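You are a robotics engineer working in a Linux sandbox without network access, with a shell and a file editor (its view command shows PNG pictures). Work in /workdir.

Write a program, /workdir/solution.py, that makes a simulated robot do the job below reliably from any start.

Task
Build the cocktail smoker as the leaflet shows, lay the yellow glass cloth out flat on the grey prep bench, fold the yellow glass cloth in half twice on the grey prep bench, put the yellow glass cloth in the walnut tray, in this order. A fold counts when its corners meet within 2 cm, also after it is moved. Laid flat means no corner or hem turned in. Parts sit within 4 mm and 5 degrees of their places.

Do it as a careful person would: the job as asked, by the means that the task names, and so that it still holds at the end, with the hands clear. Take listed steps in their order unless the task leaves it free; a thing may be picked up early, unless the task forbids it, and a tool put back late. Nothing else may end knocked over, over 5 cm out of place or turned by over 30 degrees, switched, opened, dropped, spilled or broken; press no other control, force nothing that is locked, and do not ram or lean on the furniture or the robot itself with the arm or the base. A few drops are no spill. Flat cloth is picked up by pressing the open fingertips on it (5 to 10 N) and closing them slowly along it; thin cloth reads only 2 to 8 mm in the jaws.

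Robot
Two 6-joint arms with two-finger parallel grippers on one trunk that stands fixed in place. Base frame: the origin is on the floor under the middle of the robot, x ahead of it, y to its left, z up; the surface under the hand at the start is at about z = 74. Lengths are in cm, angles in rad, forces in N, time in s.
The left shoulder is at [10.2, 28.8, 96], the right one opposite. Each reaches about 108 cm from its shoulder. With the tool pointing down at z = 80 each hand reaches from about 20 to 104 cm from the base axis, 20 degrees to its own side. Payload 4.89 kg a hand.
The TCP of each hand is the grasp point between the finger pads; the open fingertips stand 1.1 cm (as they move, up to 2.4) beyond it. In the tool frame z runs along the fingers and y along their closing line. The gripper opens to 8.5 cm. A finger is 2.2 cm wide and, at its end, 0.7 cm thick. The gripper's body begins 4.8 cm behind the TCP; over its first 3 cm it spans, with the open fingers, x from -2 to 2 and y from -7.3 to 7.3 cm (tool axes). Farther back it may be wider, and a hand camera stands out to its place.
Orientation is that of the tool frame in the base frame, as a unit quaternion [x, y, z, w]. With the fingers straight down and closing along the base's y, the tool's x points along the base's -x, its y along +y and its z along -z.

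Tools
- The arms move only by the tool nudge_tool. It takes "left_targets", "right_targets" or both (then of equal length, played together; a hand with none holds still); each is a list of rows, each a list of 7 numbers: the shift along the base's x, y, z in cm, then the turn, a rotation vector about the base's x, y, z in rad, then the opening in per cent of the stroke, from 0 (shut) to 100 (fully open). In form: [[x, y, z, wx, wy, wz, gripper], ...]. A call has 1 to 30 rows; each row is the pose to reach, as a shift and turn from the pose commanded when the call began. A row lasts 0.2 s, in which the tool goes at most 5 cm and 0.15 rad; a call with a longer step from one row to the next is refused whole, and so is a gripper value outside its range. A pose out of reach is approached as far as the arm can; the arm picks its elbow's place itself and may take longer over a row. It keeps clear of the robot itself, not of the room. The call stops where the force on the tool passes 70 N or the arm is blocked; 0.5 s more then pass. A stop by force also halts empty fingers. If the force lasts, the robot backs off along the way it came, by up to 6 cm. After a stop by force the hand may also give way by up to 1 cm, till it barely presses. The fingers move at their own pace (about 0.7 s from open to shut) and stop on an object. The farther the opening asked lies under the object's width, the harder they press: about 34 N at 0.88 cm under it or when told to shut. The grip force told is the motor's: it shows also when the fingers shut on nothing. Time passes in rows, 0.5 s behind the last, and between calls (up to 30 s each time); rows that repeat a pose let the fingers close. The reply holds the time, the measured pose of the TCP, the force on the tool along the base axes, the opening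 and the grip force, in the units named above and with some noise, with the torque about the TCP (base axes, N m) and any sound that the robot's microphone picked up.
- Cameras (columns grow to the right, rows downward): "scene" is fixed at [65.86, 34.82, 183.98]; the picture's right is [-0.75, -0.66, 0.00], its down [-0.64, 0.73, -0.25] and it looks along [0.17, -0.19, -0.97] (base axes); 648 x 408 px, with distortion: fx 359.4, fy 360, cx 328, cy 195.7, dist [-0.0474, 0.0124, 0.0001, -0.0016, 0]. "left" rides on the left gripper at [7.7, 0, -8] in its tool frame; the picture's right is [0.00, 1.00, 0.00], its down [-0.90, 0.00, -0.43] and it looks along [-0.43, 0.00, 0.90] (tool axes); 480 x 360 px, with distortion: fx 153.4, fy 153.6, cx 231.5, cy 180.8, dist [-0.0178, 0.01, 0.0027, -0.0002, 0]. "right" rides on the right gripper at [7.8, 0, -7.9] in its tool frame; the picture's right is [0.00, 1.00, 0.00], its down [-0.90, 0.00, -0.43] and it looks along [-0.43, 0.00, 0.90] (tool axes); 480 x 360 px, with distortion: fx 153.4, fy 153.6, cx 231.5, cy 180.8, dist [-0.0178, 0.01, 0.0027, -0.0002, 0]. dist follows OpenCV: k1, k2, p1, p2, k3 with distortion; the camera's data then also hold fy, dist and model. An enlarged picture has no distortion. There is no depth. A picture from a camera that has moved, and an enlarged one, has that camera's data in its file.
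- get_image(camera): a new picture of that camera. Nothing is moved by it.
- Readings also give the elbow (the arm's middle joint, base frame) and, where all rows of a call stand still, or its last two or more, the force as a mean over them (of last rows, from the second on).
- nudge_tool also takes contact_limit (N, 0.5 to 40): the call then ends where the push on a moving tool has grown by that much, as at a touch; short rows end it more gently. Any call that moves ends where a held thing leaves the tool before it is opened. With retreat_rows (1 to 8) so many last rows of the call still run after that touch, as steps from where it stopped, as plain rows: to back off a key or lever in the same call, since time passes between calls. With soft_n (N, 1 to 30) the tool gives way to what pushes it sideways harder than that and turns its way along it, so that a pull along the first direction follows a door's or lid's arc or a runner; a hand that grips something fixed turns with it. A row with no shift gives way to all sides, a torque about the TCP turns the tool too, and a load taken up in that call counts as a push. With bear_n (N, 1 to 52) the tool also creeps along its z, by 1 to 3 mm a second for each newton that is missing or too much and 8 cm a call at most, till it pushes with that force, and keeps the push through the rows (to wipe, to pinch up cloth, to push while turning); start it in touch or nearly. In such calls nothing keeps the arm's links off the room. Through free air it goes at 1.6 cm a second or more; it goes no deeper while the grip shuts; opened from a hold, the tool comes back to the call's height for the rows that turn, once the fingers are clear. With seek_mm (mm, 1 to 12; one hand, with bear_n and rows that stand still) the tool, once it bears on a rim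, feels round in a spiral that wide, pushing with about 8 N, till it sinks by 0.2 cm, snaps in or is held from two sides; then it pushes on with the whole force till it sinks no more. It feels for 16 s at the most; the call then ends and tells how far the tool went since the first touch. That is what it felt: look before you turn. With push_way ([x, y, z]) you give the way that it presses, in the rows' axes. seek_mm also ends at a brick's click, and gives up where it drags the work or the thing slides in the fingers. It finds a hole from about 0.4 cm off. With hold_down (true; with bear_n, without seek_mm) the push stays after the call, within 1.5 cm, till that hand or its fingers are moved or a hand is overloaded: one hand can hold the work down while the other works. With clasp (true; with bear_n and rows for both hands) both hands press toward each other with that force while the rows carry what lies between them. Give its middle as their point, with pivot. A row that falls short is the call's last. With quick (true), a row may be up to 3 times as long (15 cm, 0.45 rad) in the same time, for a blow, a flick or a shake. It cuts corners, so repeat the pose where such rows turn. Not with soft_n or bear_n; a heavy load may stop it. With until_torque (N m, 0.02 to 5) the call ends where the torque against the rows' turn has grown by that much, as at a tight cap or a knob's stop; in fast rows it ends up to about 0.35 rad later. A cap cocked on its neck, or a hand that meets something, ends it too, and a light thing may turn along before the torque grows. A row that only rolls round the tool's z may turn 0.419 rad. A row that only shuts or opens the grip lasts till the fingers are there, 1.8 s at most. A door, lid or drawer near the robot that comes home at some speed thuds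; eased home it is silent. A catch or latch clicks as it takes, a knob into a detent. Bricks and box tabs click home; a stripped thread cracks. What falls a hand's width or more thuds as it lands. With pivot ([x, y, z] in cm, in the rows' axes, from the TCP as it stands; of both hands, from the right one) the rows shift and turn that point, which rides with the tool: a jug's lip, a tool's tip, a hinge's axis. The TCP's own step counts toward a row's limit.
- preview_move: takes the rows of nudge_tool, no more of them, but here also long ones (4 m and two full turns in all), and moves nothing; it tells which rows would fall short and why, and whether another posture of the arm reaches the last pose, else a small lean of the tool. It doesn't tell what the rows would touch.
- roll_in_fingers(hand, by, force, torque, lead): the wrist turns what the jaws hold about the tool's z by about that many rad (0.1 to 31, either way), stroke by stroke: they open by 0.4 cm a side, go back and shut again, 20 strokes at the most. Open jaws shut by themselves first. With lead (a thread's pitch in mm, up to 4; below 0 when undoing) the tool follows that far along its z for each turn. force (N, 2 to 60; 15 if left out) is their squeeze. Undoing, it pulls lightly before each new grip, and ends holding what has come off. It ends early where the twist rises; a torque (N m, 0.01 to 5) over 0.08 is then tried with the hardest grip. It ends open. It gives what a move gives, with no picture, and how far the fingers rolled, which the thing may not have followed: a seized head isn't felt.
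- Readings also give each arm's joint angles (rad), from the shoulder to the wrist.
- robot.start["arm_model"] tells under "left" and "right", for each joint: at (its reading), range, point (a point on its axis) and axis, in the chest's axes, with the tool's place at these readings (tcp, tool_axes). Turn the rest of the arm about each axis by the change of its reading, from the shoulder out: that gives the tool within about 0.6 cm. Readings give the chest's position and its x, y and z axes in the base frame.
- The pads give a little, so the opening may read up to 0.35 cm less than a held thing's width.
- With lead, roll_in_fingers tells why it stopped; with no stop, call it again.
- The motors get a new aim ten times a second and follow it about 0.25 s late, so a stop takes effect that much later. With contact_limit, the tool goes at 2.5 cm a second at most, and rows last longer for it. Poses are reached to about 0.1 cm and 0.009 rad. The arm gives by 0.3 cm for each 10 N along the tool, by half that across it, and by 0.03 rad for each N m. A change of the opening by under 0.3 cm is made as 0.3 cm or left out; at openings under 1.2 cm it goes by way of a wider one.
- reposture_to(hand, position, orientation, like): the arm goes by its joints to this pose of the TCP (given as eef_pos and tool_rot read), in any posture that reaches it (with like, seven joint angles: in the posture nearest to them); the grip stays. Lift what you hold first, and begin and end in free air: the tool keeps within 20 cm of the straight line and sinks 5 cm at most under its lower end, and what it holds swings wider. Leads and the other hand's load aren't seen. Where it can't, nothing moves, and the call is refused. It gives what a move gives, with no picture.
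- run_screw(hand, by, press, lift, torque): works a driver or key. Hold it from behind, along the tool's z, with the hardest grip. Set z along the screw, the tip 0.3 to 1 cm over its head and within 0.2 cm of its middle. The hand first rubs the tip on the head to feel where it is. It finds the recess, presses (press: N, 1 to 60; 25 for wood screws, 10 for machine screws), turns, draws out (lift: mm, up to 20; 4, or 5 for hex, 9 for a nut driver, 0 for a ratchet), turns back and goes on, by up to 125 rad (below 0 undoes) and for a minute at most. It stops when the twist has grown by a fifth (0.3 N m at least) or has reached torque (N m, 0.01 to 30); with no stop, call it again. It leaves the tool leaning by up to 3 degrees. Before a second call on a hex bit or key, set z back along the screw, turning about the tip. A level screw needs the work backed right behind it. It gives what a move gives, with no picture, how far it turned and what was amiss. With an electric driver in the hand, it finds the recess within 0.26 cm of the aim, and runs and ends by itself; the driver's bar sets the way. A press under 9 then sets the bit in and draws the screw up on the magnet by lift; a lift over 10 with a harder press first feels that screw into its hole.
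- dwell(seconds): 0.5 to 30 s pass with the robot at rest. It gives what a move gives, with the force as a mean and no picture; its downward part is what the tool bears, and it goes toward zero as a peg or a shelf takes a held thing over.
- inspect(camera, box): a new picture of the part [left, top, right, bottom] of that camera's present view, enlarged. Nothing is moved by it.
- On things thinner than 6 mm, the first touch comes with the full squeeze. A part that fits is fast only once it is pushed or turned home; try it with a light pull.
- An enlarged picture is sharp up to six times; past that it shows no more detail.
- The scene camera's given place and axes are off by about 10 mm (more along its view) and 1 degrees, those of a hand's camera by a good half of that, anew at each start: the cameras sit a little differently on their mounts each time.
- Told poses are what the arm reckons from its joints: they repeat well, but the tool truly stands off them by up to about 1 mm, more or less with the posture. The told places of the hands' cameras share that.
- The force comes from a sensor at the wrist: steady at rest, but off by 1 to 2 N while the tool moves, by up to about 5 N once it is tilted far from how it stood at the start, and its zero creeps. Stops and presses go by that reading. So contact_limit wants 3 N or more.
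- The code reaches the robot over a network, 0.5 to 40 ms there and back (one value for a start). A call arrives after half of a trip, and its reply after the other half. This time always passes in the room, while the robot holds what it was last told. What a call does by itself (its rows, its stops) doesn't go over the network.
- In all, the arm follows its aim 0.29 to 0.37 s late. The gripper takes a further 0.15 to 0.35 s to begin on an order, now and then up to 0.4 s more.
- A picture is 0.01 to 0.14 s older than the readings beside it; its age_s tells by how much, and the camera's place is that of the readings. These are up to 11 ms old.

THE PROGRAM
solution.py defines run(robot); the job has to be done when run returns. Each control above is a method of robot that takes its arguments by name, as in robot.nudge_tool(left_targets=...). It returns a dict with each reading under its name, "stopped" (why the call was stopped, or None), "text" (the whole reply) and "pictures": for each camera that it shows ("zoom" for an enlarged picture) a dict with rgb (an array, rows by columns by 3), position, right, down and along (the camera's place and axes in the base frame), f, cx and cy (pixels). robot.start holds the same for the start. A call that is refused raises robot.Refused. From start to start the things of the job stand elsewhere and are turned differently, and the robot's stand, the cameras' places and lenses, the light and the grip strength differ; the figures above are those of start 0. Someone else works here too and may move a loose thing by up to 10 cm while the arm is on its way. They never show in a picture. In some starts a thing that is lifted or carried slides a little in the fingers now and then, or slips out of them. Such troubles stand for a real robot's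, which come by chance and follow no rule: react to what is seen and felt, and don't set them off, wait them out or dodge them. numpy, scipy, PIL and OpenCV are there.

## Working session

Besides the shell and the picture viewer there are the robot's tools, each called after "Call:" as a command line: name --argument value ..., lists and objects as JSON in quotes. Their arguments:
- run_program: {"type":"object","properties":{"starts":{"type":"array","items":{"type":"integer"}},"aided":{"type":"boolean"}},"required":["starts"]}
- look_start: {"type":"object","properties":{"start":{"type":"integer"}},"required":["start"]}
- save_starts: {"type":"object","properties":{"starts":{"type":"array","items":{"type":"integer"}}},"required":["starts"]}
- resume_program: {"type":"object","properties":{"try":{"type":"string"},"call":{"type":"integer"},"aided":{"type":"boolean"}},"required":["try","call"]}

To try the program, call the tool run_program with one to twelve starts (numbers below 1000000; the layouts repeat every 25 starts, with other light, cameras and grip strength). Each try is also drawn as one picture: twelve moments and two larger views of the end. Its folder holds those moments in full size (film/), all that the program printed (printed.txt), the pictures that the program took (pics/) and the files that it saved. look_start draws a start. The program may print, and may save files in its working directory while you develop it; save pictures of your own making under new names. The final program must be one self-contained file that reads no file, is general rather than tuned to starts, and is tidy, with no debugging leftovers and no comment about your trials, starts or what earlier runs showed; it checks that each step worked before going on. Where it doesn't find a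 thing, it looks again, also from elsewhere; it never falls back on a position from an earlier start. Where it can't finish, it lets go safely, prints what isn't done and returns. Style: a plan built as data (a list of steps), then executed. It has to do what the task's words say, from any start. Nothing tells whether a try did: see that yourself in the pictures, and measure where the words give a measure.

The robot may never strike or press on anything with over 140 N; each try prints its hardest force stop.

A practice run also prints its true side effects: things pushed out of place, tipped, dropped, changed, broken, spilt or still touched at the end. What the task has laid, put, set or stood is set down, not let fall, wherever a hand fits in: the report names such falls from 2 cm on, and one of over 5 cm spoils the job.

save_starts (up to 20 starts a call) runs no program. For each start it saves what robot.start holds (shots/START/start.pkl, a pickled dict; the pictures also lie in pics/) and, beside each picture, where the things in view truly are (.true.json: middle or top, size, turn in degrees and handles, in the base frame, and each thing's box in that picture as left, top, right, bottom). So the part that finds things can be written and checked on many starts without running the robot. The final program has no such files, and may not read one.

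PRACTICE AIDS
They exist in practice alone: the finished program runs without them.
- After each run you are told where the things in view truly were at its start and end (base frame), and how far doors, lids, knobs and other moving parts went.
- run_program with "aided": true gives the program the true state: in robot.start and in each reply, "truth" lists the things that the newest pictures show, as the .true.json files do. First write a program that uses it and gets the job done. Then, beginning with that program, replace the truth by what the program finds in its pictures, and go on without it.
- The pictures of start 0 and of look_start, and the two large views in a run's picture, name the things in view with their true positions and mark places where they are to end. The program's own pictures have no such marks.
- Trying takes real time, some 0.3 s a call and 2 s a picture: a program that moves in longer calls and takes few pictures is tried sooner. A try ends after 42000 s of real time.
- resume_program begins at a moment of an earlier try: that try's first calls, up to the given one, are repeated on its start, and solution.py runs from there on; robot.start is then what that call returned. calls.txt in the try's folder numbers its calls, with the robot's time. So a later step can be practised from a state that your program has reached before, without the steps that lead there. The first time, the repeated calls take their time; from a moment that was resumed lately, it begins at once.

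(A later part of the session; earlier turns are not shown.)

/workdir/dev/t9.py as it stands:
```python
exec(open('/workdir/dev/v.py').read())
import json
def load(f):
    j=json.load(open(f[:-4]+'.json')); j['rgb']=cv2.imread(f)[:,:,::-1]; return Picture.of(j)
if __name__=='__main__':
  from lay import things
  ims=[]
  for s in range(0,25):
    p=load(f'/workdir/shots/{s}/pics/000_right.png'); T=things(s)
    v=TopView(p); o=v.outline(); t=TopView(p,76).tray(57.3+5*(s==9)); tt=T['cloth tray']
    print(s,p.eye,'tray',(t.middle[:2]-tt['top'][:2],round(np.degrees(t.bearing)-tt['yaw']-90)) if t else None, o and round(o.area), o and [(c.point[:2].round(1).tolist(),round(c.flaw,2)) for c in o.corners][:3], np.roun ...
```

```bash
cd /workdir && cat src/a_base.py src/d_arms.py src/f_view.py
```

```text
"""Builds the cocktail smoker, lays the glass cloth flat, folds it twice and puts it in the tray.

Lengths are in cm, angles in rad, forces in N; places are in the robot's base frame.
"""
from dataclasses import dataclass, replace
from functools import cached_property
from typing import Callable

import cv2
import numpy as np
from scipy import ndimage
from scipy.spatial.transform import Rotation

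LEFT, RIGHT = HANDS = ("left", "right")
BENCH = 74.0
UP = np.array([0.0, 0.0, 1.0])
ARM_BASE = {LEFT: np.array([6.0, 42.0, 96.0]), RIGHT: np.array([6.0, -42.0, 96.0])}


class Trouble(Exception):
    """A step can't be finished."""


# ---------------------------------------------------------------- geometry

def vec(*values):
    return np.array(values, float)


def norm(v):
    return np.linalg.norm(v, axis=-1)


def unit(v):
    return v / np.maximum(norm(v), 1e-9)[..., None]


def level(v):
    """The horizontal part of a vector."""
    return vec(v[0], v[1], 0)


def at_height(point, z):
    return vec(point[0], point[1], z)


def heading(angle):
    return vec(np.cos(angle), np.sin(angle), 0)


def bearing(v):
    return np.arctan2(v[1], v[0])


def wrap(angle, period=2 * np.pi):
    return (angle + period / 2) % period - period / 2


def angle_between(a, b):
    return np.arctan2(norm(np.cross(a, b)), a @ b)


def turn(rotation_vector):
    return Rotation.from_rotvec(rotation_vector).as_matrix()


def swing(a, b):
    """The rotation vector of the shortest turn from direction a to direction b."""
    return unit(np.cross(a, b)) * angle_between(a, b)


def leaning(angle, toward):
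    """The unit vector that leans from the vertical by an angle toward a bearing."""
    return np.cos(angle) * UP + np.sin(angle) * heading(toward)


# ---------------------------------------------------------------- the arms

STROKE = 8.5
FINGERS_DOWN = np.diag([-1.0, 1.0, -1.0])
CLEAR_HEIGHT = BENCH + 20


def finger_length(opening):
    """How far the fingertips stand beyond the TCP."""
    return 2.4 - 1.3 * ((opening - 0.5) / 8) ** 2


@dataclass(frozen=True)
class Aim:
    """A pose of the tool: fingers down, turned by yaw, then leaned by a horizontal rotation vector."""
    tcp: np.ndarray
    yaw: float = 0.0
    lean: np.ndarray = (0.0, 0.0, 0.0)

    @staticmethod
    def of(tcp, axes, yaw_near=0.0):
        lean = swing(-UP, axes[:, 2])
        yaw = bearing(-turn(-lean) @ axes[:, 0])
        return Aim(tcp, yaw_near + wrap(yaw - yaw_near), lean)

    @cached_property
    def axes(self):
        return turn(self.lean) @ turn(self.yaw * UP) @ FINGERS_DOWN

    def point(self, local):
        return self.tcp + local @ self.axes.T

    def moved(self, shift):
        return replace(self, tcp=self.tcp + shift)

    def raised_to(self, z):
        return self.moved(max(0, z - self.tcp[2]) * UP)

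    def toward(self, other, share):
        mix = [(1 - share) * np.asarray(a) + share * np.asarray(b)
               for a, b in ((self.tcp, other.tcp), (self.yaw, other.yaw), (self.lean, other.lean))]
        return Aim(*mix)


def spare_reach(hand, aim):
    """How much farther the arm could stretch, or its wrist sink toward the bench, with the tool at this aim."""
    wrist = aim.point(vec(0, 0, -24.2)) - ARM_BASE[hand]
    outward = heading(bearing(wrist) + np.arcsin(min(1, 13.4 / norm(wrist[:2]))) * (1 if hand == LEFT else -1))
    wrist = wrist - 10 * unit(np.cross(aim.axes[:, 2], np.cross(UP, outward)))
    return min(81.7 - np.hypot(wrist @ outward, wrist[2]), ARM_BASE[hand][2] + wrist[2] - (BENCH + 10))


def within_reach(hand, aim, pivot=0.0, spare=1.0, level_jaws=False):
    """The aim, leaned outward about a point on the tool's axis as little as the arm needs;
    with level_jaws only about the jaws' closing line."""
    pivot = vec(0, 0, pivot)
    outward = np.cross(-UP, unit(level(aim.tcp - ARM_BASE[hand])))
    if level_jaws:
        outward = aim.axes[:, 1] * np.sign(aim.axes[:, 1] @ outward)
    for angle in np.arange(0, 0.8 if level_jaws else 1.2, 0.02):
        axes = turn(angle * outward) @ aim.axes
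        leaned = Aim.of(aim.point(pivot) - axes @ pivot, axes, aim.yaw)
        if spare_reach(hand, leaned) > spare:
            return leaned
    raise Trouble(f"the {hand} hand can't reach {np.round(aim.tcp)}")


class Arms:
    """The robot's two hands and their cameras."""

    def __init__(self, robot):
        self.robot = robot
        self.aim, self.opening, self.force = {}, {}, {}
        self.read(robot.start)
        self.grip = dict(self.opening)
        self.mount = {hand: np.zeros(6) for hand in HANDS}
        self.cameras = {}
        for hand in HANDS:
            picture, aim = self.plain(hand), self.aim[hand]
            self.cameras[hand] = replace(picture, eye=(picture.eye - aim.tcp) @ aim.axes, axes=aim.axes.T @ picture.axes)

    def read(self, reply):
        for hand, sign in zip(HANDS, (1, -1)):
            joints = reply[f"{hand}_joint angles"]
            axes = Rotation.from_quat(reply[f"{hand}_tool_rot"]).as_matrix()
            self.aim[hand] = Aim.of(vec(*reply[f"{hand}_eef_pos"]), axes, sign * (joints[6] - joints[0]))
            self.opening[hand] = reply[f"{hand}_opening"]
            self.force[hand] = vec(*reply.get(f"{hand}_mean force", reply[f"{hand}_contact_force"]))

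    def play(self, rows, **options):
        """Plays rows (aim, opening) for each hand named; tells why they were stopped, if they were."""
        for first in range(0, max(map(len, rows.values())), 30):
            targets = {}
            for hand, all_rows in rows.items():
                start = self.aim[hand] if first == 0 else all_rows[first - 1][0]
                targets[f"{hand}_targets"] = [
                    [*map(float, aim.tcp - start.tcp),
                     *map(float, Rotation.from_matrix(aim.axes @ start.axes.T).as_rotvec()),
                     float(np.clip(100 * opening / STROKE, 0, 100))]
                    for aim, opening in all_rows[first:first + 30]]
                self.grip[hand] = all_rows[first:first + 30][-1][1]
            reply = self.robot.nudge_tool(**targets, **options)
            self.read(reply)
            if reply["stopped"]:
                return reply["stopped"]
        return None

    def follow(self, way, pace=4.0, rest=1, **options):
        """Moves through a list of {hand: aim} at pace cm a row; tells why it was stopped, if it was."""
        last = {hand: self.aim[hand] for hand in way[0]}
        rows = {hand: [] for hand in last}
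        for goals in way:
            count = int(np.ceil(max(max(norm(goal.tcp - last[hand].tcp) / pace, 0.01,
                                        np.hypot(goal.yaw - last[hand].yaw, norm(np.subtract(goal.lean, last[hand].lean))) / 0.12)
                                    for hand, goal in goals.items())))
            for hand, goal in goals.items():
                rows[hand] += [(last[hand].toward(goal, (i + 1) / count), self.grip[hand]) for i in range(count)]
            last = goals
        return self.play({hand: r + r[-1:] * rest for hand, r in rows.items()}, **options)

    def move(self, hand, *aims, **options):
        return self.follow([{hand: aim} for aim in aims], **options)

    def travel(self, hand, aim, height=CLEAR_HEIGHT, pace=4.0):
        """Goes to an aim over everything lower than the TCP at that height."""
        ends = [within_reach(hand, end.raised_to(height), spare=0.3) for end in (self.aim[hand], aim)]
        return self.move(hand, *ends, aim, pace=pace, rest=2)

    def feel(self, hand, aim, pace, force=4.0):
        """Moves toward an aim till something is touched; tells how far short of it the hand is."""
        self.move(hand, aim, pace=pace, rest=0, contact_limit=force)
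        return norm(aim.tcp - self.aim[hand].tcp)

    def jaws(self, opening, *hands):
        self.play({hand: [(self.aim[hand], opening)] for hand in hands})

    def press(self, aims, force, openings):
        """Bears down with the fingertips while the hands follow {hand: aims} and the jaws those openings."""
        return self.play({hand: list(zip(way, openings)) for hand, way in aims.items()},
                         bear_n=force, push_way=[0, 0, -1])

    def plain(self, hand):
        return Picture.of(self.robot.get_image(camera=hand)["pictures"][hand])

    def zoom(self, hand, box):
        return Picture.of(self.robot.inspect(camera=hand, box=[int(x) for x in box])["pictures"]["zoom"])

    def camera(self, hand):
        """The hand's camera as it stands, without a new picture."""
        camera, aim = self.cameras[hand], self.aim[hand]
        return replace(camera, eye=aim.point(camera.eye), axes=aim.axes @ camera.axes).mounted(self.mount[hand])

    def close_up(self, hand, point, radius):
        """An enlarged picture of what lies within radius of a point."""
        camera = self.camera(hand)
        half = camera.f * radius / max(norm(point - camera.eye) - radius / 2, 1)
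        size = vec(*camera.rgb.shape[1::-1])
        middle = camera.pixels(point).clip(20, size - 20)
        return self.zoom(hand, [*(middle - half).clip(0), *np.minimum(middle + half, size)]).mounted(self.mount[hand])

    def overview(self, hand):
        """A sharp picture of all that the camera sees above the fingers."""
        height, width = self.cameras[hand].rgb.shape[:2]
        tiles = [self.zoom(hand, vec(column, row, column + 1, row + 1) * np.tile([width, height], 2) / 3)
                 for row in range(2) for column in range(3)]
        return mosaic(self.plain(hand), tiles).mounted(self.mount[hand])

    def viewpoint(self, hand, point, distance, toward, slant, pitch, roll=0.0):
        """The aim from which the camera sees a point from that distance, looking toward a bearing at a slant
        from the vertical, with the tool pitched and rolled so much; both slant more where reach is short."""
        for more in np.arange(0, 1, 0.05):
            lean = -(pitch + more) * heading(toward + np.pi / 2) + roll * heading(toward)
            eye = point + distance * leaning(slant + more, toward + np.pi)
            aim = Aim(eye - Aim(eye, toward, lean).axes @ self.cameras[hand].eye, toward, lean)
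            if spare_reach(hand, aim) > 1:
                return aim
        raise Trouble(f"the {hand} camera can't get near {np.round(point)}")



# ---------------------------------------------------------------- seeing the cloth and the tray

CLOTH = vec(40.0, 27.0)
TRAY = vec(31.0, 25.0, 2.6)
QUADRANTS = np.array([(1, 1), (-1, 1), (-1, -1), (1, -1)])


@dataclass(frozen=True)
class Box:
    """A rectangle on the bench; its long side, size[0], runs along its bearing."""
    middle: np.ndarray
    bearing: float
    size: np.ndarray

    @property
    def axes(self):
        return np.array([heading(self.bearing), heading(self.bearing + np.pi / 2)])

    @property
    def corners(self):
        return self.middle + QUADRANTS * self.size[:2] / 2 @ self.axes


@dataclass(frozen=True)
class Corner:
    """A corner of an outline, the bearing into the cloth there, and how unlike a hemmed corner it is."""
    point: np.ndarray
    inward: float
    flaw: float


@dataclass(frozen=True)
class Outline:
    """The cloth's outline from above, as evenly spaced points in anticlockwise order."""
    rim: np.ndarray
    SPACING = 0.1

    @staticmethod
    def through(points):
        points = ndimage.gaussian_filter1d(points, 1.0, axis=0, mode="wrap")
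        points = np.vstack([points, points[:1]])
        run = np.concatenate([[0], np.cumsum(norm(np.diff(points, axis=0)))])
        steps = np.arange(0, run[-1], Outline.SPACING)
        outline = Outline(np.column_stack([np.interp(steps, run, values) for values in points.T]))
        return outline if outline.area > 0 else Outline(outline.rim[::-1])

    @cached_property
    def area(self):
        return np.cross(self.rim, np.roll(self.rim, -1, 0))[:, 2].sum() / 2

    @cached_property
    def box(self):
        """The smallest rectangle round the outline."""
        (x, y), size, degrees = cv2.minAreaRect(self.rim[:, :2].astype(np.float32))
        angle = np.radians(degrees + 90 * (size[0] < size[1]))
        return Box(vec(x, y, BENCH), wrap(angle, np.pi), vec(max(size), min(size)))

    @cached_property
    def tips(self):
        """The outline's points that reach farthest into the corners of its box."""
        return self.rim[(self.rim @ (QUADRANTS @ self.box.axes).T).argmax(0)]

    def bends(self):
        """For each sharp bend: where its straightened sides meet, their directions, and how crooked they are."""
        count = len(self.rim)
        back, on = (np.roll(self.rim, steps, 0) - self.rim for steps in (25, -25))
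        angles = np.arctan2(np.cross(on, back)[:, 2], (on * back).sum(1)) % (2 * np.pi)
        for i in np.flatnonzero((angles == ndimage.minimum_filter1d(angles, 30, mode="wrap")) & (angles < 2.3)):
            runs = [self.rim[(i + sign * np.arange(5, 33)) % count] for sign in (-1, 1)]
            middles = [run.mean(0) for run in runs]
            sides = [unit(np.linspace(-1, 1, len(run)) @ run) for run in runs]
            crooked = max(np.cross(run, side)[:, 2].std() for run, side in zip(runs, sides))
            sine = np.cross(*sides)[2]
            if sine < -0.5:
                yield middles[0] + sides[0] * np.cross(middles[1] - middles[0], sides[1])[2] / sine, sides, crooked


class TopView:
    """A picture redrawn as a map of one level over the bench."""
    CELL = 0.15
    X, Y = np.arange(48, 112, CELL), np.arange(-70, 70, CELL)

    def __init__(self, picture, z=BENCH + 0.2):
        self.grid = np.dstack([*np.meshgrid(self.X, self.Y, indexing="ij"), np.full((len(self.X), len(self.Y)), z)])
        self.seen = picture.shows(self.grid)
        self.light, self.red, self.yellow = np.moveaxis(sample(picture.shades, picture.pixels(self.grid)), 2, 0)
        self.dye = self.yellow - 1.3 * self.red
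        self.dye -= np.percentile(self.dye[self.seen], 45)
        self.cloth = (self.dye > 0.2) & self.seen

    def values(self, shade, points):
        return sample(shade, (points[..., [1, 0]] - vec(self.Y[0], self.X[0])) / self.CELL)

    @cached_property
    def corners(self):
        """The outline's bends, those first that look most like a hemmed corner which lies flat and free."""
        corners, steps = [], np.arange(0.5, 3.6, self.CELL)
        for point, sides, crooked in self.outline.bends():
            patch = point + steps[:, None, None] * sides[0] + steps[:, None] * sides[1]
            faded = np.median(self.dye[self.cloth]) - self.values(self.dye, patch).min()
            flaws = (abs(angle_between(*sides) - np.pi / 2) / 0.45, crooked / 0.06,
                     self.values(self.light, patch).std() / 0.03, faded / 0.25)
            corners.append(Corner(point, bearing(sum(sides)), sum(flaws)))
        return sorted(corners, key=lambda corner: corner.flaw)

    @cached_property
    def outline(self):
        """The outline of the largest yellow patch, if there is one of some size."""
        contours = cv2.findContours(self.cloth.astype(np.uint8), cv2.RETR_EXTERNAL, cv2.CHAIN_APPROX_NONE)[0]
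        columns, rows = max(contours, key=cv2.contourArea, default=np.zeros((1, 1, 2), int))[:, 0].T
        outline = Outline.through(at_height(self.grid[0, 0], BENCH) + self.CELL * np.column_stack([rows, columns, 0 * rows]))
        return outline if len(rows) > 200 and outline.area > 60 else None

    def free_strip(self, y):
        """The bench's near edge, and the span of y round that one in which nothing but the cloth lies."""
        red, yellow = (shade - np.median(shade[self.seen & ~self.cloth]) for shade in (self.red, self.yellow))
        wooden = (red > 0.07) & (yellow < 2.5 * red) & self.seen
        taken = ndimage.binary_opening(wooden & ~ndimage.binary_dilation(self.cloth, iterations=12), iterations=2)
        band = np.abs(self.Y - y) < 12
        floor = taken[:, band].sum(1) > 0.5 * self.seen[:, band].sum(1)
        edge = self.X[floor & (self.X < 70)].max(initial=55)
        blocked = self.Y[taken[(self.X > edge + 3) & (self.X < edge + CLOTH[0] + 3)].sum(0) > 6]
        return edge, blocked[blocked < y].max(initial=y - 25), blocked[blocked > y].min(initial=y + 25)

    def tray(self, edge):
        """The tray's box, if a walnut patch of its size shows beyond the bench's near edge."""
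        step = 2
        walnut = (self.red > 0.15) & (self.red < 0.75) & (self.yellow > 0.25 * self.red) & (self.yellow < self.red + 0.1)
        walnut = (walnut & self.seen & (self.X > edge + 0.5)[:, None])[::step, ::step].astype(np.float32)
        offsets = np.dstack([*np.mgrid[-80:81, -80:81], np.zeros((161, 161))]) * step * self.CELL
        fits = []
        for angle in np.radians(np.arange(-90, 90, 3)):
            outside = (np.abs(offsets @ Box(0, angle, TRAY).axes.T) - TRAY[:2] / 2).max(2)
            on, off = outside < 0, (outside > 0) & (outside < 2)
            response = cv2.filter2D(walnut, -1, on / on.sum() - off / off.sum(), borderType=cv2.BORDER_CONSTANT)
            fits.append((response.max(), angle, self.grid[::step, ::step].reshape(-1, 3)[response.argmax()]))
        likeness, angle, middle = max(fits, key=lambda entry: entry[0])
        return Box(at_height(middle, BENCH), angle, TRAY) if likeness > 0.55 else None
```

```bash
cd /workdir && cat dev/dbg.py dev/r4.py dev/r5.py dev/r6.py dev/b.sh dev/r1.py
```

```text
import time, traceback, pickle
np.set_printoptions(precision=2, suppress=True, linewidth=170)
class Spy:
    def __init__(s, robot):
        s.robot=robot; s.start=robot.start; s.Refused=robot.Refused; s.truth={}; s.t0=time.time(); s.time=0; s.n=0; s.last=None; s.see(robot.start)
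        s.log=open('log.txt','w')
    def see(s,r):
        for x in r.get('truth') or []: s.truth[x['name']]=x
        s.time=r.get('time',s.time); s.last=r
        return r
    def __getattr__(s,name):
        def f(**kw):
            r=s.see(getattr(s.robot,name)(**kw))
            if name not in('get_image','inspect','preview_move'): s.n+=1
            if r.get('stopped') and 'as much as was asked' not in r['stopped']: log('   STOP',r['stopped'][:150])
            if 'sound' in r or 'thud' in r.get('text',''): log('   SOUND',[l for l in r['text'].split('\n') if 'sound' in l or 'thud' in l])
            return r
        return f
SPY=None
def log(*a): print(f"[{SPY.time:4.0f} #{SPY.n}]",*a,file=SPY.log,flush=True)
TRUE={'glass':'small rocks glass','oak top':'oak smoker top','burner cup':'steel burner cup','lid':'dark smoker lid',"slate's ring":'serving slate'}
def note(tag,part,pose,*more):
    x=SPY.truth.get(TRUE[part.name]); m=pose.at(part.height/2)
    t=f" err {m-np.array(x['centre'])} tilt {x['tilt']}" if x and tag!='lowered' else ''
    log(f"{tag:8s}{part.name:12s} {m} t{np.degrees(pose.tilt):.0f} s{pose.support:.2f}{t}",*[np.round(v,2) for v in more])
FITS=(Fitting(GLASS,RING,0,5.72,5.0,1.2),Fitting(TOP,GLASS,6.7,4.2,3.2,0.95),Fitting(CUP,TOP,2.6,3.15,2.15,0.85),Fitting(LID,CUP,1.6,4.47,1.2,0.8))
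def stack_errors():
    t=SPY.truth; b=np.array(t['serving slate']['centre'])
    return ' '.join(f"{np.array(t[TRUE[f.part.name]]['centre'])-b}/{t[TRUE[f.part.name]]['tilt']}" for f in FITS)
import os
START=int(os.getcwd().split('start')[-1]); NPIC=[0]
def corners_true():
    c=SPY.truth['yellow glass cloth']; return np.array(c['own_corners']),c['lies_open']
def gaps():
    C,_=corners_true(); return [round(float(norm(C[i]-C[j])),1) for i,j in ((0,1),(2,3),(0,3),(1,2),(0,2),(1,3))]
def trace(tag,*a):
    if tag in('pinched','lifted','turned','laid','eased','packet'):
        SPY.get_image(camera='scene'); C,o=corners_true(); a=(*a,C.tolist(),o)
    log(tag,*[np.round(x,2) if isinstance(x,(float,np.ndarray)) else x for x in a])
def show(v):
    o=v.outline
    C,op=corners_true()
    if o is None: return log('no outline')
    log(f'look area {o.area:.0f} box {o.box.middle[:2]} {o.box.bearing:.2f} {o.box.size}',[(c.point[:2].round(1).tolist(),round(float(c.flaw),2)) for c in v.corners[:4]],'TRUE',C.tolist(),op,gaps())

FORCE=7; ATTEMPTS=4
def begin(robot):
    global SPY
    robot=SPY=Spy(robot)
    arms=Arms(robot); smoker=Smoker(arms); cloth=Cloth(arms); f=f'/workdir/dev/mount_{START}.pkl'
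    if robot.start['time']>1 and os.path.exists(f):
        arms.mount[LEFT],cloth.edge,m=pickle.load(open(f,'rb')); cloth.place=Box(m,0,CLOTH); return cloth
    arms.travel(RIGHT,PARKED[RIGHT])
    robot.get_image(camera='scene'); slate=vec(*SPY.truth['serving slate']['centre'])
    smoker.true_camera(Pose(at_height(slate,75.4),UP))
    cloth.choose_place(slate)
    try: pickle.dump((arms.mount[LEFT],cloth.edge,cloth.place.middle),open(f,'wb'))
    except Exception as e: log(e)
    return cloth
def F1(opening=4.7,roll=0,bias=0): return Fold(CLOTH,0,opening,{LEFT:1.5,RIGHT:1.5},{LEFT:0,RIGHT:0},0,4.5,roll,bias)
def F2(opening=5.2,roll=0,bias=0): return Fold(CLOTH/[1,2],1,opening,{LEFT:2.0,RIGHT:2.7},{LEFT:-np.pi,RIGHT:0},0.3,11,roll,bias)
def rel(pairs):
    C,_=corners_true(); return ' '.join(str(np.round(C[i]-C[j],1)) for i,j in pairs)
def run(robot):
    try:
        cloth=begin(robot); k=START%4
        cloth.lay_flat(); log('FLAT',SPY.n)
        cloth.fold(F1(roll=0.6*(k%2),bias=0.4*(k//2))); print('F1',rel([(3,0),(2,1)])); log('FOLD1',rel([(3,0),(2,1)]))
        cloth.fold(F2(roll=0.6*(k%2),bias=0.5*(k//2))); print('F2',rel([(1,0),(2,0),(3,0)])); log('FOLD2',rel([(1,0),(2,0),(3,0)]))
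    except Exception as e: print('TROUBLE',repr(e)); log(traceback.format_exc())
def run(robot):
    try:
        cloth=begin(robot); arms=cloth.arms
        for h in HANDS: arms.grip[h]=0
        for k in range(4):
            cloth.carry([{h:arms.aim[h].moved(vec(0,2,0)) for h in HANDS}],pace=1); SPY.get_image(camera='scene'); print(rel([(3,0),(2,1)]),corners_true()[0][:,1])
    except Exception as e: print('TROUBLE',repr(e)); log(traceback.format_exc())
#!/bin/bash
cat /workdir/src/[a-x]*.py /workdir/dev/dbg.py "$@" > /workdir/solution.py; python3 -m py_compile /workdir/solution.py

def run(robot):
    global SPY
    robot=SPY=Spy(robot)
    arms=Arms(robot); smoker=Smoker(arms)
    arms.travel(RIGHT,Aim(vec(58,-32,104)))
    try:
        smoker.survey(); log('mount',arms.mount[LEFT],'real',time.time()-SPY.t0)
        for f in FITS: smoker.add(f)
    except Trouble as e: print('TROUBLE',e)
    arms.travel(LEFT,Aim(vec(62,32,104)))
    robot.get_image(camera='scene')
    print('sim',SPY.time,'real',round(time.time()-SPY.t0),stack_errors())
```

Call:
resume_program --try "runs/033_start12" --call 76 --aided true

```text
start 12: the program ran to its end; ended at 161 s after 10 calls; force stops 0; side effects: glass cloth is still touched; picture: runs/034_start12/film.png
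truly, at the start (base frame, cm): serving slate middle [66.5, 29.5, 75.1], turned 153.0 degrees; small rocks glass middle [97.3, 46.6, 77.8], turned 87.0 degrees; oak smoker top middle [93.3, 29.8, 77.0], turned 135.0 degrees; steel burner cup middle [82.5, 22.5, 75.4], turned 174.0 degrees; dark smoker lid middle [82.8, 43.8, 75.9], turned 151.0 degrees; yellow glass cloth middle [81.9, -1.3, 76.0], its own corners [[84.1, -10.0, 74.1], [72.7, -2.2, 74.4], [70.1, -5.6, 74.4], [95.0, 2.1, 74.1]], 34% lying open; grey prep bench top [96.8, 2.3, 74.0], turned -90.0 degrees; cloth tray top [76.7, -36.6, 74.6], turned -85.0 degrees; smoker board middle [86.8, 34.7, 74.4], turned -90.0 degrees; walnut tray middle [76.7, -36.6, 75.3], turned -85.0 degrees
truly, at the end (base frame, cm): serving slate middle [66.5, 29.5, 75.1], turned 153.0 degrees; small rocks glass middle [97.3, 46.6, 77.8], turned 87.0 degrees; oak smoker top middle [93.3, 29.8, 77.0], turned 135.0 degrees; steel burner cup middle [82.5, 22.5, 75.4], turned 174.0 degrees; dark smoker lid middle [82.8, 43.8, 75.9], turned 151.0 degrees; yellow glass cloth middle [80.6, 12.1, 74.3], its own corners [[100.2, 4.9, 74.1], [60.8, 6.1, 74.1], [60.9, 10.1, 74.1], [100.4, 8.7, 74.1]], 49% lying open; grey prep bench top [96.8, 2.3, 74.0], turned -90.0 degrees; cloth tray top [76.7, -36.6, 74.6], turned -85.0 degrees; smoker board middle [86.8, 34.7, 74.4], turned -90.0 degrees; smoker leaflet middle [118.1, 24.4, 87.3], turned -81.0 degrees
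[0.2 3.8 0. ] [0. 4. 0.] [-1.1  0.1  4.1  2.7]
[0.2 3.8 0. ] [0. 4. 0.] [0.9 2.1 6.1 4.7]
[0.2 3.8 0. ] [0. 4. 0.] [2.9 4.1 8.1 6.7]
[0.2 3.8 0. ] [0.1 4.  0. ] [ 4.9  6.1 10.1  8.7]
```

```bash
cd /workdir && cat src/e_smoker.py src/b_picture.py
```

```text
# ---------------------------------------------------------------- building the smoker

@dataclass(frozen=True)
class Fitting:
    """How a part goes onto its base: its foot's height over the base's foot when seated, the width
    and height at which the jaws hold it, and how far the fingertips pass that place."""
    part: Part
    base: Part
    seat: float
    width: float
    grip_height: float
    depth: float


SLATE_RADIUS, SLATE_THICKNESS = 8.5, 1.4
OVERVIEWS = (Aim(vec(82, 34, 105)), Aim(vec(84, 54, 105)), Aim(vec(82, 22, 104), 1.2), Aim(vec(82, 56, 104), -1.2))
RING_VIEWS = ((24, 0, 0.1, -0.2, 0), (20, -1.5, 0.35, 0.05, 0.25), (20, 1.5, 0.35, 0.05, -0.25),
              (20, 0, 0.7, 0.17, 0), (30, 0, 0, 0, 0))


def hand_shape(opening):
    """The hand as balls (x, y, z, radius) in the tool frame."""
    half, tip = opening / 2, finger_length(opening)
    finger = [(x, half + 0.35, z, 0.4) for x in (-0.8, 0, 0.8) for z in (tip - 0.4, tip - 1.6)]
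    finger += [(0, half + 1.0, -2, 1.3), (0, half + 1.6, -4.2, 1.6), (0, 5.3, -6.5, 2.2), (0, 1.8, -6.8, 2.2)]
    body = [(0, 0, -11, 4.5), (0, 0, -17, 5), (4.5, 0, -9.5, 2.5), (7.7, 0, -9, 2.8)]
    return np.array(finger + [(x, -y, z, r) for x, y, z, r in finger] + body)


def distance_to_cylinder(points, pose, radius, height):
    z = (points - pose.foot) @ pose.axis
    r = norm(points - pose.foot - z[:, None] * pose.axis)
    return np.hypot((r - radius).clip(0), (np.abs(z - height / 2) - height / 2).clip(0))


class Smoker:
    """Stacks the smoker's parts on the slate with the left hand."""

    def __init__(self, arms):
        self.arms = arms
        self.poses = {}

    # Seeing

    def overviews(self, aims):
        pictures = []
        for aim in aims:
            self.arms.travel(LEFT, aim)
            pictures.append(self.arms.overview(LEFT))
        return pictures

    def survey(self):
        """Finds the slate, trues the camera's mount on its ring and notes where the other parts are."""
        for aims in (OVERVIEWS[:2], OVERVIEWS[2:], OVERVIEWS[:2]):
            pictures = self.overviews(aims)
            if any(self.true_camera(ring) for ring in search(RING, pictures)[:2]):
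                pictures = [picture.mounted(self.arms.mount[LEFT]) for picture in pictures]
                for part in (GLASS, TOP, CUP, LID):
                    for pose in search(part, pictures)[:1]:
                        self.poses[part] = pose
                return
        raise Trouble("the slate wasn't found")

    def true_camera(self, ring):
        pictures, rings = [], []
        point = at_height(ring.foot, BENCH + SLATE_THICKNESS + RING.height)
        for view in RING_VIEWS:
            self.arms.travel(LEFT, self.arms.viewpoint(LEFT, point, *view), BENCH + 13)
            pictures.append(self.arms.close_up(LEFT, point, 6))
            rings += search(RING, pictures[-1:])[:1]
            if len(rings) < len(pictures) or rings[-1].support < RING.proof:
                return False
        error, ring, disagreement = mount_error(pictures, rings)
        if disagreement < 0.12:
            self.arms.mount[LEFT], self.poses[RING] = error, ring
        return disagreement < 0.12

    def floor_under(self, pose):
        """The height below which a part with this pose is hidden by the parts that it sits in."""
        return max([0] + [other.at(part.height)[2] - 0.3 for part, other in self.poses.items()
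                          if norm(level(other.foot - pose.foot)) < 1.5 and other.foot[2] < pose.foot[2] - 1])

    def examine(self, part, guess):
        """The part's pose from two close views of where it is thought to be, or None if it isn't there."""
        middle = guess.at(part.height / 2)
        pictures = []
        for side in (0.7, -0.7) if self.arms.aim[LEFT].yaw > 0 else (-0.7, 0.7):
            aim = self.arms.viewpoint(LEFT, middle, 23 + part.height / 2, side, 0.35, 0.05)
            self.arms.travel(LEFT, within_reach(LEFT, aim.raised_to(self.clear_height())), self.clear_height())
            pictures.append(self.arms.close_up(LEFT, middle, part.radius + part.height / 4 + 1.5))
        axes = [guess.axis] + (attitudes(part) if part is not RING else [])
        floor = self.floor_under(guess)
        pose = best_fit(part, pictures, [Pose(middle - axis * part.height / 2, axis) for axis in axes], floor)
        if pose.tilt < 0.07:
            upright = Pose(pose.at(part.height / 2) - UP * part.height / 2, UP)
            pose = fit(part, pictures, upright, FINE[1:], False, floor)
        note("examine", part, pose)
        return pose if pose.support > part.proof else None

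    def locate(self, part):
        """Looks where the part was last, then over the whole bench, then over it from elsewhere."""
        for aims in ((), OVERVIEWS[:2], OVERVIEWS[2:], OVERVIEWS[:2]):
            guesses = search(part, self.overviews(aims))[:3] if aims else [self.poses[part]] if part in self.poses else []
            for guess in guesses:
                pose = self.examine(part, guess)
                if pose:
                    self.poses[part] = pose
                    return pose
            self.poses.pop(part, None)
        raise Trouble(f"the {part.name} wasn't found")

    def stays(self, part):
        """Whether one more picture from where the hand stands shows the part where it was."""
        known = self.poses[part]
        picture = self.arms.close_up(LEFT, known.at(part.height / 2), part.radius + part.height / 4 + 1)
        seen = fit(part, [picture], known, (0.2, *FINE), False, self.floor_under(known))
        note("stays", part, seen)
        return seen.support > 0.75 * part.proof and norm(level(seen.foot - known.foot)) < 0.25

    # Planning

    def clear_height(self):
        """The TCP's height at which the hand, with what it holds, passes over all the parts."""
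        tops = [max(pose.at(part.height)[2], BENCH + 8.5) for part, pose in self.poses.items()]
        return max(tops + [BENCH + 8.5]) + (4.5 if self.arms.opening[LEFT] > 8 else 9)

    def clearance(self, aim, opening, part):
        """The gap between the hand and the other parts, the bench, and whatever stands behind the parts."""
        shape = hand_shape(opening)
        points = aim.point(shape[:, :3])
        gaps = [distance_to_cylinder(points, pose, other.radius, other.height)
                for other, pose in self.poses.items() if other is not part]
        slate = Pose(self.poses[RING].at(-SLATE_THICKNESS), UP)
        gaps += [distance_to_cylinder(points, slate, SLATE_RADIUS, SLATE_THICKNESS) + 0.8,
                 points[:, 2] - BENCH + 0.8, max(100, self.poses[part].foot[0] + 7) - points[:, 0]]
        return (np.array(gaps) - shape[:, 3]).min()

    def plan_grasp(self, fitting, pose):
        """The aim that holds the part across its axis, as nearly along it as reach and neighbours allow."""
        opening = min(STROKE, fitting.width + 2)
        across = unit(np.cross(pose.axis, heading(bearing(pose.axis) + 1e-3) if pose.tilt < 0.5 else UP))
        choices = []
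        for spin in np.arange(24) * np.pi / 12:
            closing = turn(spin * pose.axis) @ across
            for skew in np.arange(-10, 11) * 0.14:
                fingers = turn(skew * closing) @ -pose.axis
                tcp = pose.at(fitting.grip_height) + (fitting.depth - finger_length(fitting.width)) * fingers
                aim = Aim.of(tcp, np.column_stack([np.cross(closing, fingers), closing, fingers]))
                if abs(aim.yaw) > 2.4 or norm(aim.lean) > 0.7 or abs(closing[2]) > 0.15:
                    continue
                if min(spare_reach(LEFT, aim), spare_reach(LEFT, aim.moved(-5 * fingers))) < 0.5:
                    continue
                gap = self.clearance(aim, opening, fitting.part)
                cost = 3 * abs(skew) + 1.5 * norm(aim.lean) + 8 * norm(aim.lean) ** 3 + 0.3 * abs(aim.yaw)
                if gap > 0:
                    choices.append((cost + 4 * abs(closing[2]) + 2 * max(0, 1.5 - gap) ** 2, aim))
        if not choices:
            raise Trouble(f"the {fitting.part.name} lies where the hand can't take it")
        return min(choices, key=lambda choice: choice[0])[1], opening

    def seat_of(self, fitting):
        return self.poses[fitting.base].at(fitting.seat)

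    def plan_placing(self, fitting, held):
        """The aim that seats the part upright; held is its pose in the tool frame."""
        now = self.arms.aim[LEFT]
        upright = turn(swing(now.axes @ held.axis, UP)) @ now.axes
        choices = []
        for spin in np.arange(-12, 12) * np.pi / 12:
            axes = turn(spin * UP) @ upright
            aim = Aim.of(self.seat_of(fitting) - axes @ held.foot, axes)
            if abs(aim.yaw) < 2.6 and spare_reach(LEFT, aim.moved(5 * UP)) > 2:
                choices.append((0.2 * abs(aim.yaw - now.yaw) + 0.25 * abs(aim.yaw) - 3 * axes[0, 2], aim))
        if not choices:
            raise Trouble(f"the {fitting.part.name} can't be turned upright over its place")
        return min(choices, key=lambda choice: choice[0])[1]

    # Handling

    def holds(self, fitting):
        return abs(self.arms.opening[LEFT] - fitting.width) < 0.45

    def let_go(self, opening):
        """Opens the jaws and draws the fingers back from between the parts."""
        arms = self.arms
        arms.jaws(opening, LEFT)
        away = unit(UP - arms.aim[LEFT].axes[:, 2])
        arms.move(LEFT, within_reach(LEFT, arms.aim[LEFT].moved(6 * away), spare=0.2), pace=2)
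        arms.jaws(STROKE, LEFT)

    def pick(self, fitting, pose):
        """Takes the part; gives its pose in the tool frame, or None if it wasn't got."""
        arms, part = self.arms, fitting.part
        aim, opening = self.plan_grasp(fitting, pose)
        back = -aim.axes[:, 2]
        arms.travel(LEFT, aim.moved(5 * back), self.clear_height())
        arms.jaws(opening, LEFT)
        if self.stays(part) and arms.feel(LEFT, aim, 0.5) < 0.8 and self.stays(part):
            if norm(aim.tcp - arms.aim[LEFT].tcp) > 0.25:
                arms.move(LEFT, arms.aim[LEFT].moved(0.3 * back))
            arms.jaws(0, LEFT)
            note("grip", part, pose)
            if self.holds(fitting):
                aim = arms.aim[LEFT]
                foot, axis = (pose.foot - aim.tcp) @ aim.axes, pose.axis @ aim.axes
                return Pose(foot * [1, 0, 1], unit(axis * [1, 0, 1]))
        self.let_go(opening)
        return None

    def place(self, fitting, held):
        """Carries the part to its base and lowers it till it bears there. Ends early if it slips out."""
        arms, part, base = self.arms, fitting.part, fitting.base
        mouth = base.height - fitting.seat
        others = [pose.at(other.height)[2] for other, pose in self.poses.items() if other is not part]
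        height = max(others) + 2 + norm(held.foot)
        arms.move(LEFT, arms.aim[LEFT].moved(1.5 * UP), pace=0.8, rest=0)
        for attempt in range(4):
            aim = self.plan_placing(fitting, held)
            if self.holds(fitting):
                arms.travel(LEFT, aim.moved((mouth + 2.5) * UP + 7 * heading(aim.yaw)), height, pace=3)
            if not self.holds(fitting):
                return
            if norm(aim.lean) < 0.5 and not self.stays(base):
                self.locate(base)
                continue
            note("hold", part, Pose(arms.aim[LEFT].point(held.foot), arms.aim[LEFT].axes @ held.axis))
            arms.move(LEFT, aim.moved((mouth + 2.5) * UP), aim.moved((mouth + 1.2) * UP), pace=2, rest=2)
            if not self.holds(fitting):
                return
            arms.move(LEFT, aim.moved((mouth + 0.8) * UP), rest=2)
            short = arms.feel(LEFT, aim.moved(-0.4 * UP), 0.2) - 0.4
            note("lowered", part, held, short)
            if short < 0.6 * mouth or attempt == 3:
                break
            arms.move(LEFT, aim.moved((mouth + 2.5) * UP), pace=1)
        self.poses[part] = Pose(self.seat_of(fitting), UP)
        self.let_go(fitting.width + 1.6)

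    def is_seated(self, fitting, pose):
        offset = pose.foot - self.seat_of(fitting)
        return norm(offset[:2]) < 0.35 and abs(offset[2]) < 0.3 and pose.tilt < 0.07

    def add(self, fitting):
        """Puts a part on its base, and again till it is seen to sit there."""
        for _ in range(7):
            pose = self.locate(fitting.part)
            if self.is_seated(fitting, pose):
                return
            held = self.pick(fitting, pose)
            if held:
                self.place(fitting, held)
                self.arms.jaws(STROKE, LEFT)
        raise Trouble(f"the {fitting.part.name} doesn't sit on the {fitting.base.name}")


# ---------------------------------------------------------------- pictures

@dataclass
class Picture:
    """A picture without distortion; the columns of axes are its right, down and along."""
    rgb: np.ndarray
    eye: np.ndarray
    axes: np.ndarray
    f: float
    centre: np.ndarray

    @staticmethod
    def of(shot):
        axes = Rotation.from_matrix(np.column_stack([shot[k] for k in ("right", "down", "along")])).as_matrix()
        return Picture(np.asarray(shot["rgb"]), vec(*shot["position"]), axes, shot["f"], vec(shot["cx"], shot["cy"]))

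    def mounted(self, error):
        """The picture with its camera's place corrected by a shift and a turn in its own axes."""
        return replace(self, eye=self.eye + self.axes @ error[:3], axes=self.axes @ turn(error[3:]))

    def pixels(self, points):
        local = (points - self.eye) @ self.axes
        return self.centre + self.f * local[..., :2] / np.maximum(local[..., 2:], 0.1)

    def on_level(self, pixels, z):
        """Where the rays through pixels meet the height z."""
        flat = (np.asarray(pixels, float) - self.centre) / self.f
        rays = np.concatenate([flat, np.ones_like(flat[..., :1])], -1) @ self.axes.T
        return self.eye + rays * (z - self.eye[2]) / rays[..., 2:]

    def shows(self, points):
        pixels = self.pixels(points)
        return ((pixels > 1) & (pixels < np.array(self.rgb.shape[1::-1]) - 2)).all(-1)

    @cached_property
    def edges(self):
        """Thin edges, each as its strength (0 to 1) times the unit vector of twice its bearing."""
        smooth = cv2.GaussianBlur(np.sqrt(self.rgb.astype(np.float32) + 10), (0, 0), 1.0)
        dx, dy = (cv2.Sobel(smooth, cv2.CV_32F, i, 1 - i) / 8 for i in (1, 0))
        tensor = np.dstack([(dx * dx - dy * dy).mean(2), (2 * dx * dy).mean(2)])
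        soft = np.hypot(*(cv2.GaussianBlur(d, (0, 0), 3.5) for d in (dx, dy)))
        crisp = np.sqrt(norm(tensor)) - np.sqrt((soft ** 2).mean(2))
        faint = max(0.04, 4 * np.sqrt(np.median(norm(tensor))))
        dx, dy = ((d * 30 / faint).astype(np.int16) for d in (dx, dy))
        strength = (cv2.Canny(dx, dy, 20, 30, L2gradient=True) > 0) * (crisp / faint - 0.4).clip(0, 1)
        return (unit(tensor) * strength[..., None]).astype(np.float32)

    @cached_property
    def shades(self):
        """Lightness, red over green and green over blue, as logarithms."""
        log = np.log(cv2.GaussianBlur(self.rgb.astype(np.float32), (0, 0), 0.8) + 4)
        return np.dstack([log.mean(2), log[..., 0] - log[..., 1], log[..., 1] - log[..., 2]])

    @cached_property
    def tints(self):
        """The shades against the grey of the bench, for a picture that shows mostly bench."""
        return self.shades - np.median(self.shades[::4, ::4], axis=(0, 1))


def sample(image, pixels):
    """An image's values at a grid of pixels; zero outside it."""
    return cv2.remap(image, pixels.astype(np.float32), None, cv2.INTER_LINEAR)


def mosaic(plain, tiles):
    """Joins enlarged pictures of one view, at the exposure of that view's plain picture."""
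    f = tiles[0].f
    corners = np.array([((vec(*t.rgb.shape[1::-1]) - 1) * k - t.centre) * f / t.f for t in tiles for k in (0, 1)])
    centre = -corners.min(0)
    size = (corners.max(0) + centre).astype(int)
    grid = np.dstack(np.meshgrid(np.arange(size[0]), np.arange(size[1]))) - centre
    joined = sample(plain.rgb.astype(np.float32), grid * plain.f / f + plain.centre)
    for tile in tiles:
        pixels = grid * tile.f / f + tile.centre
        inside = ((pixels >= 0) & (pixels <= vec(*tile.rgb.shape[1::-1]) - 1)).all(-1)
        values = sample(tile.rgb.astype(np.float32), pixels)[inside]
        joined[inside] = values * np.median(joined[inside][::7] / (values[::7] + 1), axis=0)
    return replace(tiles[0], rgb=joined.clip(0, 255).astype(np.uint8), centre=centre)
```

```bash
cd /workdir && ls runs | tr '\n' ' '; echo; for r in runs/03[0-2]_*; do echo "== $r"; head -c 900 $r/printed.txt; done; sed -n '/def fold/,$p' dev/g_cloth_old.txt | head -80
```

```text
003_start4 004_start4 005_start0 006_start0 007_start0 008_start0 009_start0 010_start0 011_start0 012_start0 013_start0 014_start0 015_start0 016_start0 017_start0 018_start0 019_start0 020_start102 020_start103 020_start104 020_start112 021_start105 021_start106 021_start107 021_start109 021_start110 021_start116 021_start117 021_start118 021_start120 021_start122 021_start123 021_start124 022_start3 022_start4 023_start3 023_start4 024_start200 024_start201 024_start202 024_start205 024_start206 024_start207 024_start208 024_start209 024_start210 024_start211 024_start212 024_start213 025_start0 026_start0 027_start0 027_start19 027_start9 028_start0 028_start1 028_start10 028_start11 028_start2 028_start3 028_start4 028_start5 028_start6 028_start7 028_start8 028_start9 029_start8 030_start8 031_start8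 032_start8 033_start12 033_start13 033_start14 033_start15 033_start16 033_start17 033_start18 033_start19 034_start12 
== runs/030_start8
[39.3, 38.9, 1.9, 0.9, 39.0, 39.2]
== runs/031_start8
[3.4, 1.7, 2.3, 0.6, 2.8, 2.0]
== runs/032_start8
[3.6, 1.7, 1.5, 0.7, 3.0, 2.4]
    def fold(self, fold):
        arms, tips = self.arms, self.view.outline.tips
        ends = [(tips[0] + tips[1]) / 2, (tips[2] + tips[3]) / 2]
        left, right = sorted(ends, key=lambda end: -end[1])
        across = unit(level(left - right))
        left, right = left - fold.insets[LEFT] * across, right + fold.insets[RIGHT] * across
        bar = Bar(at_height((left + right) / 2, BENCH), bearing(across), norm(left - right), fold.twist)
        bar = bar.moved(-fold.bias * heading(bar.bearing + np.pi / 2))
        if not self.pinch(bar.aims, fold.opening, fold.force):
            return self.let_go(*HANDS)
        hang = (fold.size[0] - fold.opening) / 2
        bar = replace(bar, length=bar.length + fold.tension)
        lifted = bar.moved((hang + 5) * UP)
        self.carry([bar.moved(3 * UP), lifted])
        trace("lifted")
        middle = self.place.middle
        middle = vec(self.edge + 17, middle[1] + 6, BENCH) if fold.bearing == 0 else vec(self.edge + 9, middle[1] - 3, BENCH)
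        way = self.lay(replace(bar, middle=middle, bearing=fold.bearing), hang, -fold.roll)
        way[0] = way[0].moved((lifted.middle[2] - way[0].middle[2]) * UP)
        self.carry(lifted.toward(way[0], 8))
        trace("turned")
        self.carry(way[1:], pace=1.5)
        trace("laid")
        self.let_go(*HANDS, opening=2.0)
        self.park(RIGHT)
        self.look()
```

```bash
cd /workdir && for r in runs/033_*; do echo "== $r"; cat $r/printed.txt; done; cat runs/033_start12/log.txt | cut -c1-260; cat dev/tv.py
```

```text
== runs/033_start12
F1 [0.1 3.8 0. ] [0.  4.1 0. ]
F2 [-1.7 -0.4 -0.7] [-1.1 -0.2 -0.3] [-0.7  0.  -0.4]
== runs/033_start13
F1 [ 0.   0.3 -0.1] [-0.3  3.4  0. ]
F2 [-2.4 -0.1  0. ] [2.4 9.3 0. ] [3.3 9.1 0.8]
== runs/033_start14
F1 [-0.7  5.4  0. ] [0.6 3.6 0. ]
F2 [-0.6 -1.7 -0.1] [-0.2 -1.2  0.6] [0.4 1.8 0. ]
== runs/033_start15
F1 [-0.2  0.5 -0.2] [0.1 3.5 0. ]
F2 [-2.4 -2.2 -0.2] [-1.4 -1.6  0.9] [ 0.   0.4 -0.2]
== runs/033_start16
F1 [-0.7  3.7  0. ] [-0.4  0.6 -0.2]
F2 [-1.5 -1.6 -0.4] [ 0.  -1.1 -0.4] [-0.1  0.2 -0.3]
== runs/033_start17
F1 [0.1 0.9 0. ] [ 0.6  0.  -0.2]
F2 [-2.6 -0.7  0. ] [1.4 4.8 0. ] [1.3 4.6 1.4]
== runs/033_start18
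TROUBLE Trouble("the cloth doesn't lie flat")
== runs/033_start19
F1 [0. 4. 0.] [-0.2  3.7  0. ]
F2 [-0.2 -1.1 -0.5] [ 1.9 -0.4 -0.5] [ 2.2  4.4 -0.2]
[  28 #8] look area 373 box [81.45 -0.34] 0.94 [22.06 21.76] [([69.8, -5.9], 2.02), ([94.7, 2.1], 2.79), ([75.6, -10.1], 3.83)] TRUE [[84.1, -10.0, 74.1], [72.7, -2.2, 74.4], [70.1, -5.6, 74.4], [95.0, 2.1, 74.1]] 0.34 [13.8, 26.1, 16.3, 4.3, 14.7, 22.7]
[  28 #8] place 56.7 -23.2 21.0 [79.2  4.  74. ]
[  32 #10] look area 365 box [81.22 -0.14] 0.95 [21.91 21.3 ] [([69.8, -6.0], 2.79), ([94.7, 2.0], 3.69), ([75.6, -10.1], 3.79)] TRUE [[84.1, -10.0, 74.1], [72.7, -2.2, 74.4], [70.1, -5.6, 74.4], [95.0, 2.1, 74.1]] 0.34 [13.8, 26.1, 16.3, 4.3, 14.7, 22.7]
[  50 #14] pinched [0.28] [[84.1, -10.0, 74.1], [72.5, -3.6, 74.7], [69.0, -3.6, 76.4], [94.9, 2.9, 74.1]] 0.33
[  58 #17] look area 522 box [ 84.68 -22.2 ] -1.25 [45.5  17.51] [([69.3, -3.5], 0.74), ([93.8, -43.3], 3.17), ([83.5, -38.5], 3.99), ([88.9, -5.9], 8.25)] TRUE [[86.5, -10.4, 74.1], [77.3, -23.2, 74.1], [76.5, -25.9, 91.9], [69.5, -3.4, 74.1]] 0.33 [15.8, 29.
[  67 #20] pinched [0.2] [[86.6, -10.0, 74.1], [77.3, -23.2, 74.1], [76.4, -25.9, 91.9], [69.8, -4.3, 74.1]] 0.34
[  77 #23] stretched 30.86 [ 1.  -1.6 -0.6] [ 1.4  2.  -0.6]
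[  90 #26] laid [[99.4, -8.8, 74.1], [59.9, -8.1, 74.1], [63.5, 18.3, 77.2], [96.3, 17.9, 74.1]] 0.91
[ 107 #33] look area 1041 box [79.59  4.38] -0.01 [39.06 27.62] [([60.0, -8.6], 1.13), ([99.0, -8.9], 1.91), ([60.9, 18.4], 1.97), ([98.8, 17.4], 3.97)] TRUE [[99.4, -9.0, 74.1], [60.1, -8.2, 74.1], [60.8, 18.5, 74.1], [99.1, 18.0, 74.1]] 0.96 [39.3, 38.3, 27.
[ 107 #33] lacks [1.02 0.67 0.94 0.86]
[ 123 #41] look area 1059 box [80.59  4.89] -0.02 [39.7  27.78] [([60.6, -8.1], 0.79), ([99.3, -9.0], 1.09), ([61.7, 19.3], 1.52), ([100.8, 17.9], 1.73)] TRUE [[99.8, -9.2, 74.1], [60.7, -7.9, 74.1], [61.6, 19.4, 74.1], [100.8, 18.3, 74.2]] 0.99 [39.1, 39.2, 2
[ 123 #41] lacks [0.45 0.29 0.55 0.92]
[ 123 #41] FLAT 41
[ 146 #45] pinched [0.36, 0.28] [[100.1, -7.3, 74.1], [60.7, -5.9, 74.1], [61.3, 17.5, 74.1], [100.9, 16.4, 74.2]] 0.89
[ 149 #47] lifted [[100.2, 3.4, 77.7], [61.1, 4.4, 78.2], [60.9, 6.8, 78.0], [100.4, 4.8, 77.8]] 0.09
[ 152 #48] turned [[100.2, -4.4, 77.1], [61.0, -3.7, 77.3], [60.8, -1.3, 77.3], [100.3, -2.7, 77.2]] 0.1
[ 156 #49] laid [[100.2, -3.1, 74.1], [60.8, -1.9, 74.1], [60.8, 2.1, 74.1], [100.3, 0.7, 74.1]] 0.48
[ 169 #55] look area 540 box [80.48  4.07] -0.02 [40.34 14.2 ] [([60.8, -2.3], 1.4), ([99.9, -2.9], 2.16), ([101.0, 10.7], 2.58), ([60.6, 11.6], 2.83)] TRUE [[100.2, -3.1, 74.1], [60.9, -2.0, 74.1], [60.9, 2.1, 74.1], [100.3, 0.7, 74.1]] 0.52 [39.3, 39.4, 3.8,
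[ 169 #55] FOLD1 [0.1 3.8 0. ] [0.  4.1 0. ]
[ 189 #59] pinched [0.44, 0.48] [[98.2, -2.9, 74.1], [62.9, -0.9, 74.1], [62.8, 2.8, 74.1], [98.4, 0.8, 74.1]] 0.46
[ 193 #61] lifted [[82.5, -2.2, 78.2], [77.7, -2.3, 78.6], [80.5, -1.8, 78.2], [80.0, -0.4, 77.9]] 0.06
[ 195 #62] turned [[92.6, -2.8, 79.5], [87.0, -2.1, 79.8], [89.8, -2.3, 79.4], [90.1, -0.8, 79.1]] 0.06
[ 201 #63] laid [[86.9, -3.0, 74.9], [85.2, -3.5, 74.1], [85.8, -3.2, 74.8], [86.2, -3.1, 74.8]] 0.25
[ 217 #69] look area 276 box [77.66  3.75] -0.03 [20.15 14.26] [([68.1, 11.1], 1.25), ([67.7, -3.1], 1.46), ([87.8, 10.3], 1.56), ([87.1, -3.1], 3.7)] TRUE [[86.9, -3.1, 74.8], [85.2, -3.5, 74.1], [85.8, -3.3, 74.5], [86.2, -3.1, 74.4]] 0.26 [1.9, 0.5, 0.8, 0.
[ 217 #69] FOLD2 [-1.7 -0.4 -0.7] [-1.1 -0.2 -0.3] [-0.7  0.  -0.4]
exec(open('/workdir/dev/t9.py').read().split("if __name__")[0])
def top(f,half=26,scale=1.0,mount=None):
    p=load(f); v=TopView(p); o=v.outline
    c=o.box.middle if o else vec(80,0,74); k=9*scale; n=int(2*half*k)
    g=np.dstack([*np.meshgrid(c[0]+half-np.arange(n)/k,c[1]+half-np.arange(n)/k,indexing='ij'),np.full((n,n),74.2)])
    im=np.ascontiguousarray(sample(p.rgb,p.pixels(g))[:,:,::-1])
    uv=lambda P:(int((c[1]+half-P[1])*k),int((c[0]+half-P[0])*k))
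    if o:
        for P in o.rim[::2]: cv2.circle(im,uv(P),0,(0,0,255),-1)
        for q in v.corners[:5]:
            cv2.line(im,uv(q.point),uv(q.point+3*heading(q.inward)),(255,0,0),1); cv2.putText(im,f'{q.flaw:.2f}',uv(q.point),0,0.45,(255,255,255),1)
    return im
def looks(run):
    out=[]
    for f in sorted(glob.glob(f'/workdir/runs/{run}/pics/*_zoom.json')):
        j=json.load(open(f))
        if 200<j['f']<240 and j['position'][2]>105: out.append(f[:-5]+'.png')
    return out
if __name__=='__main__':
    fs=[]
    for a in sys.argv[2:]:
        r,*idx=a.split(':'); L=looks(r); fs+=[L[int(i)] for i in idx[0].split(',')] if idx else L
    mont([top(f) for f in fs],int(sys.argv[1]),'/workdir/view/a.png',labels=[f.split('/')[-3][4:]+' '+f.split('/')[-1][:3] for f in fs])
```

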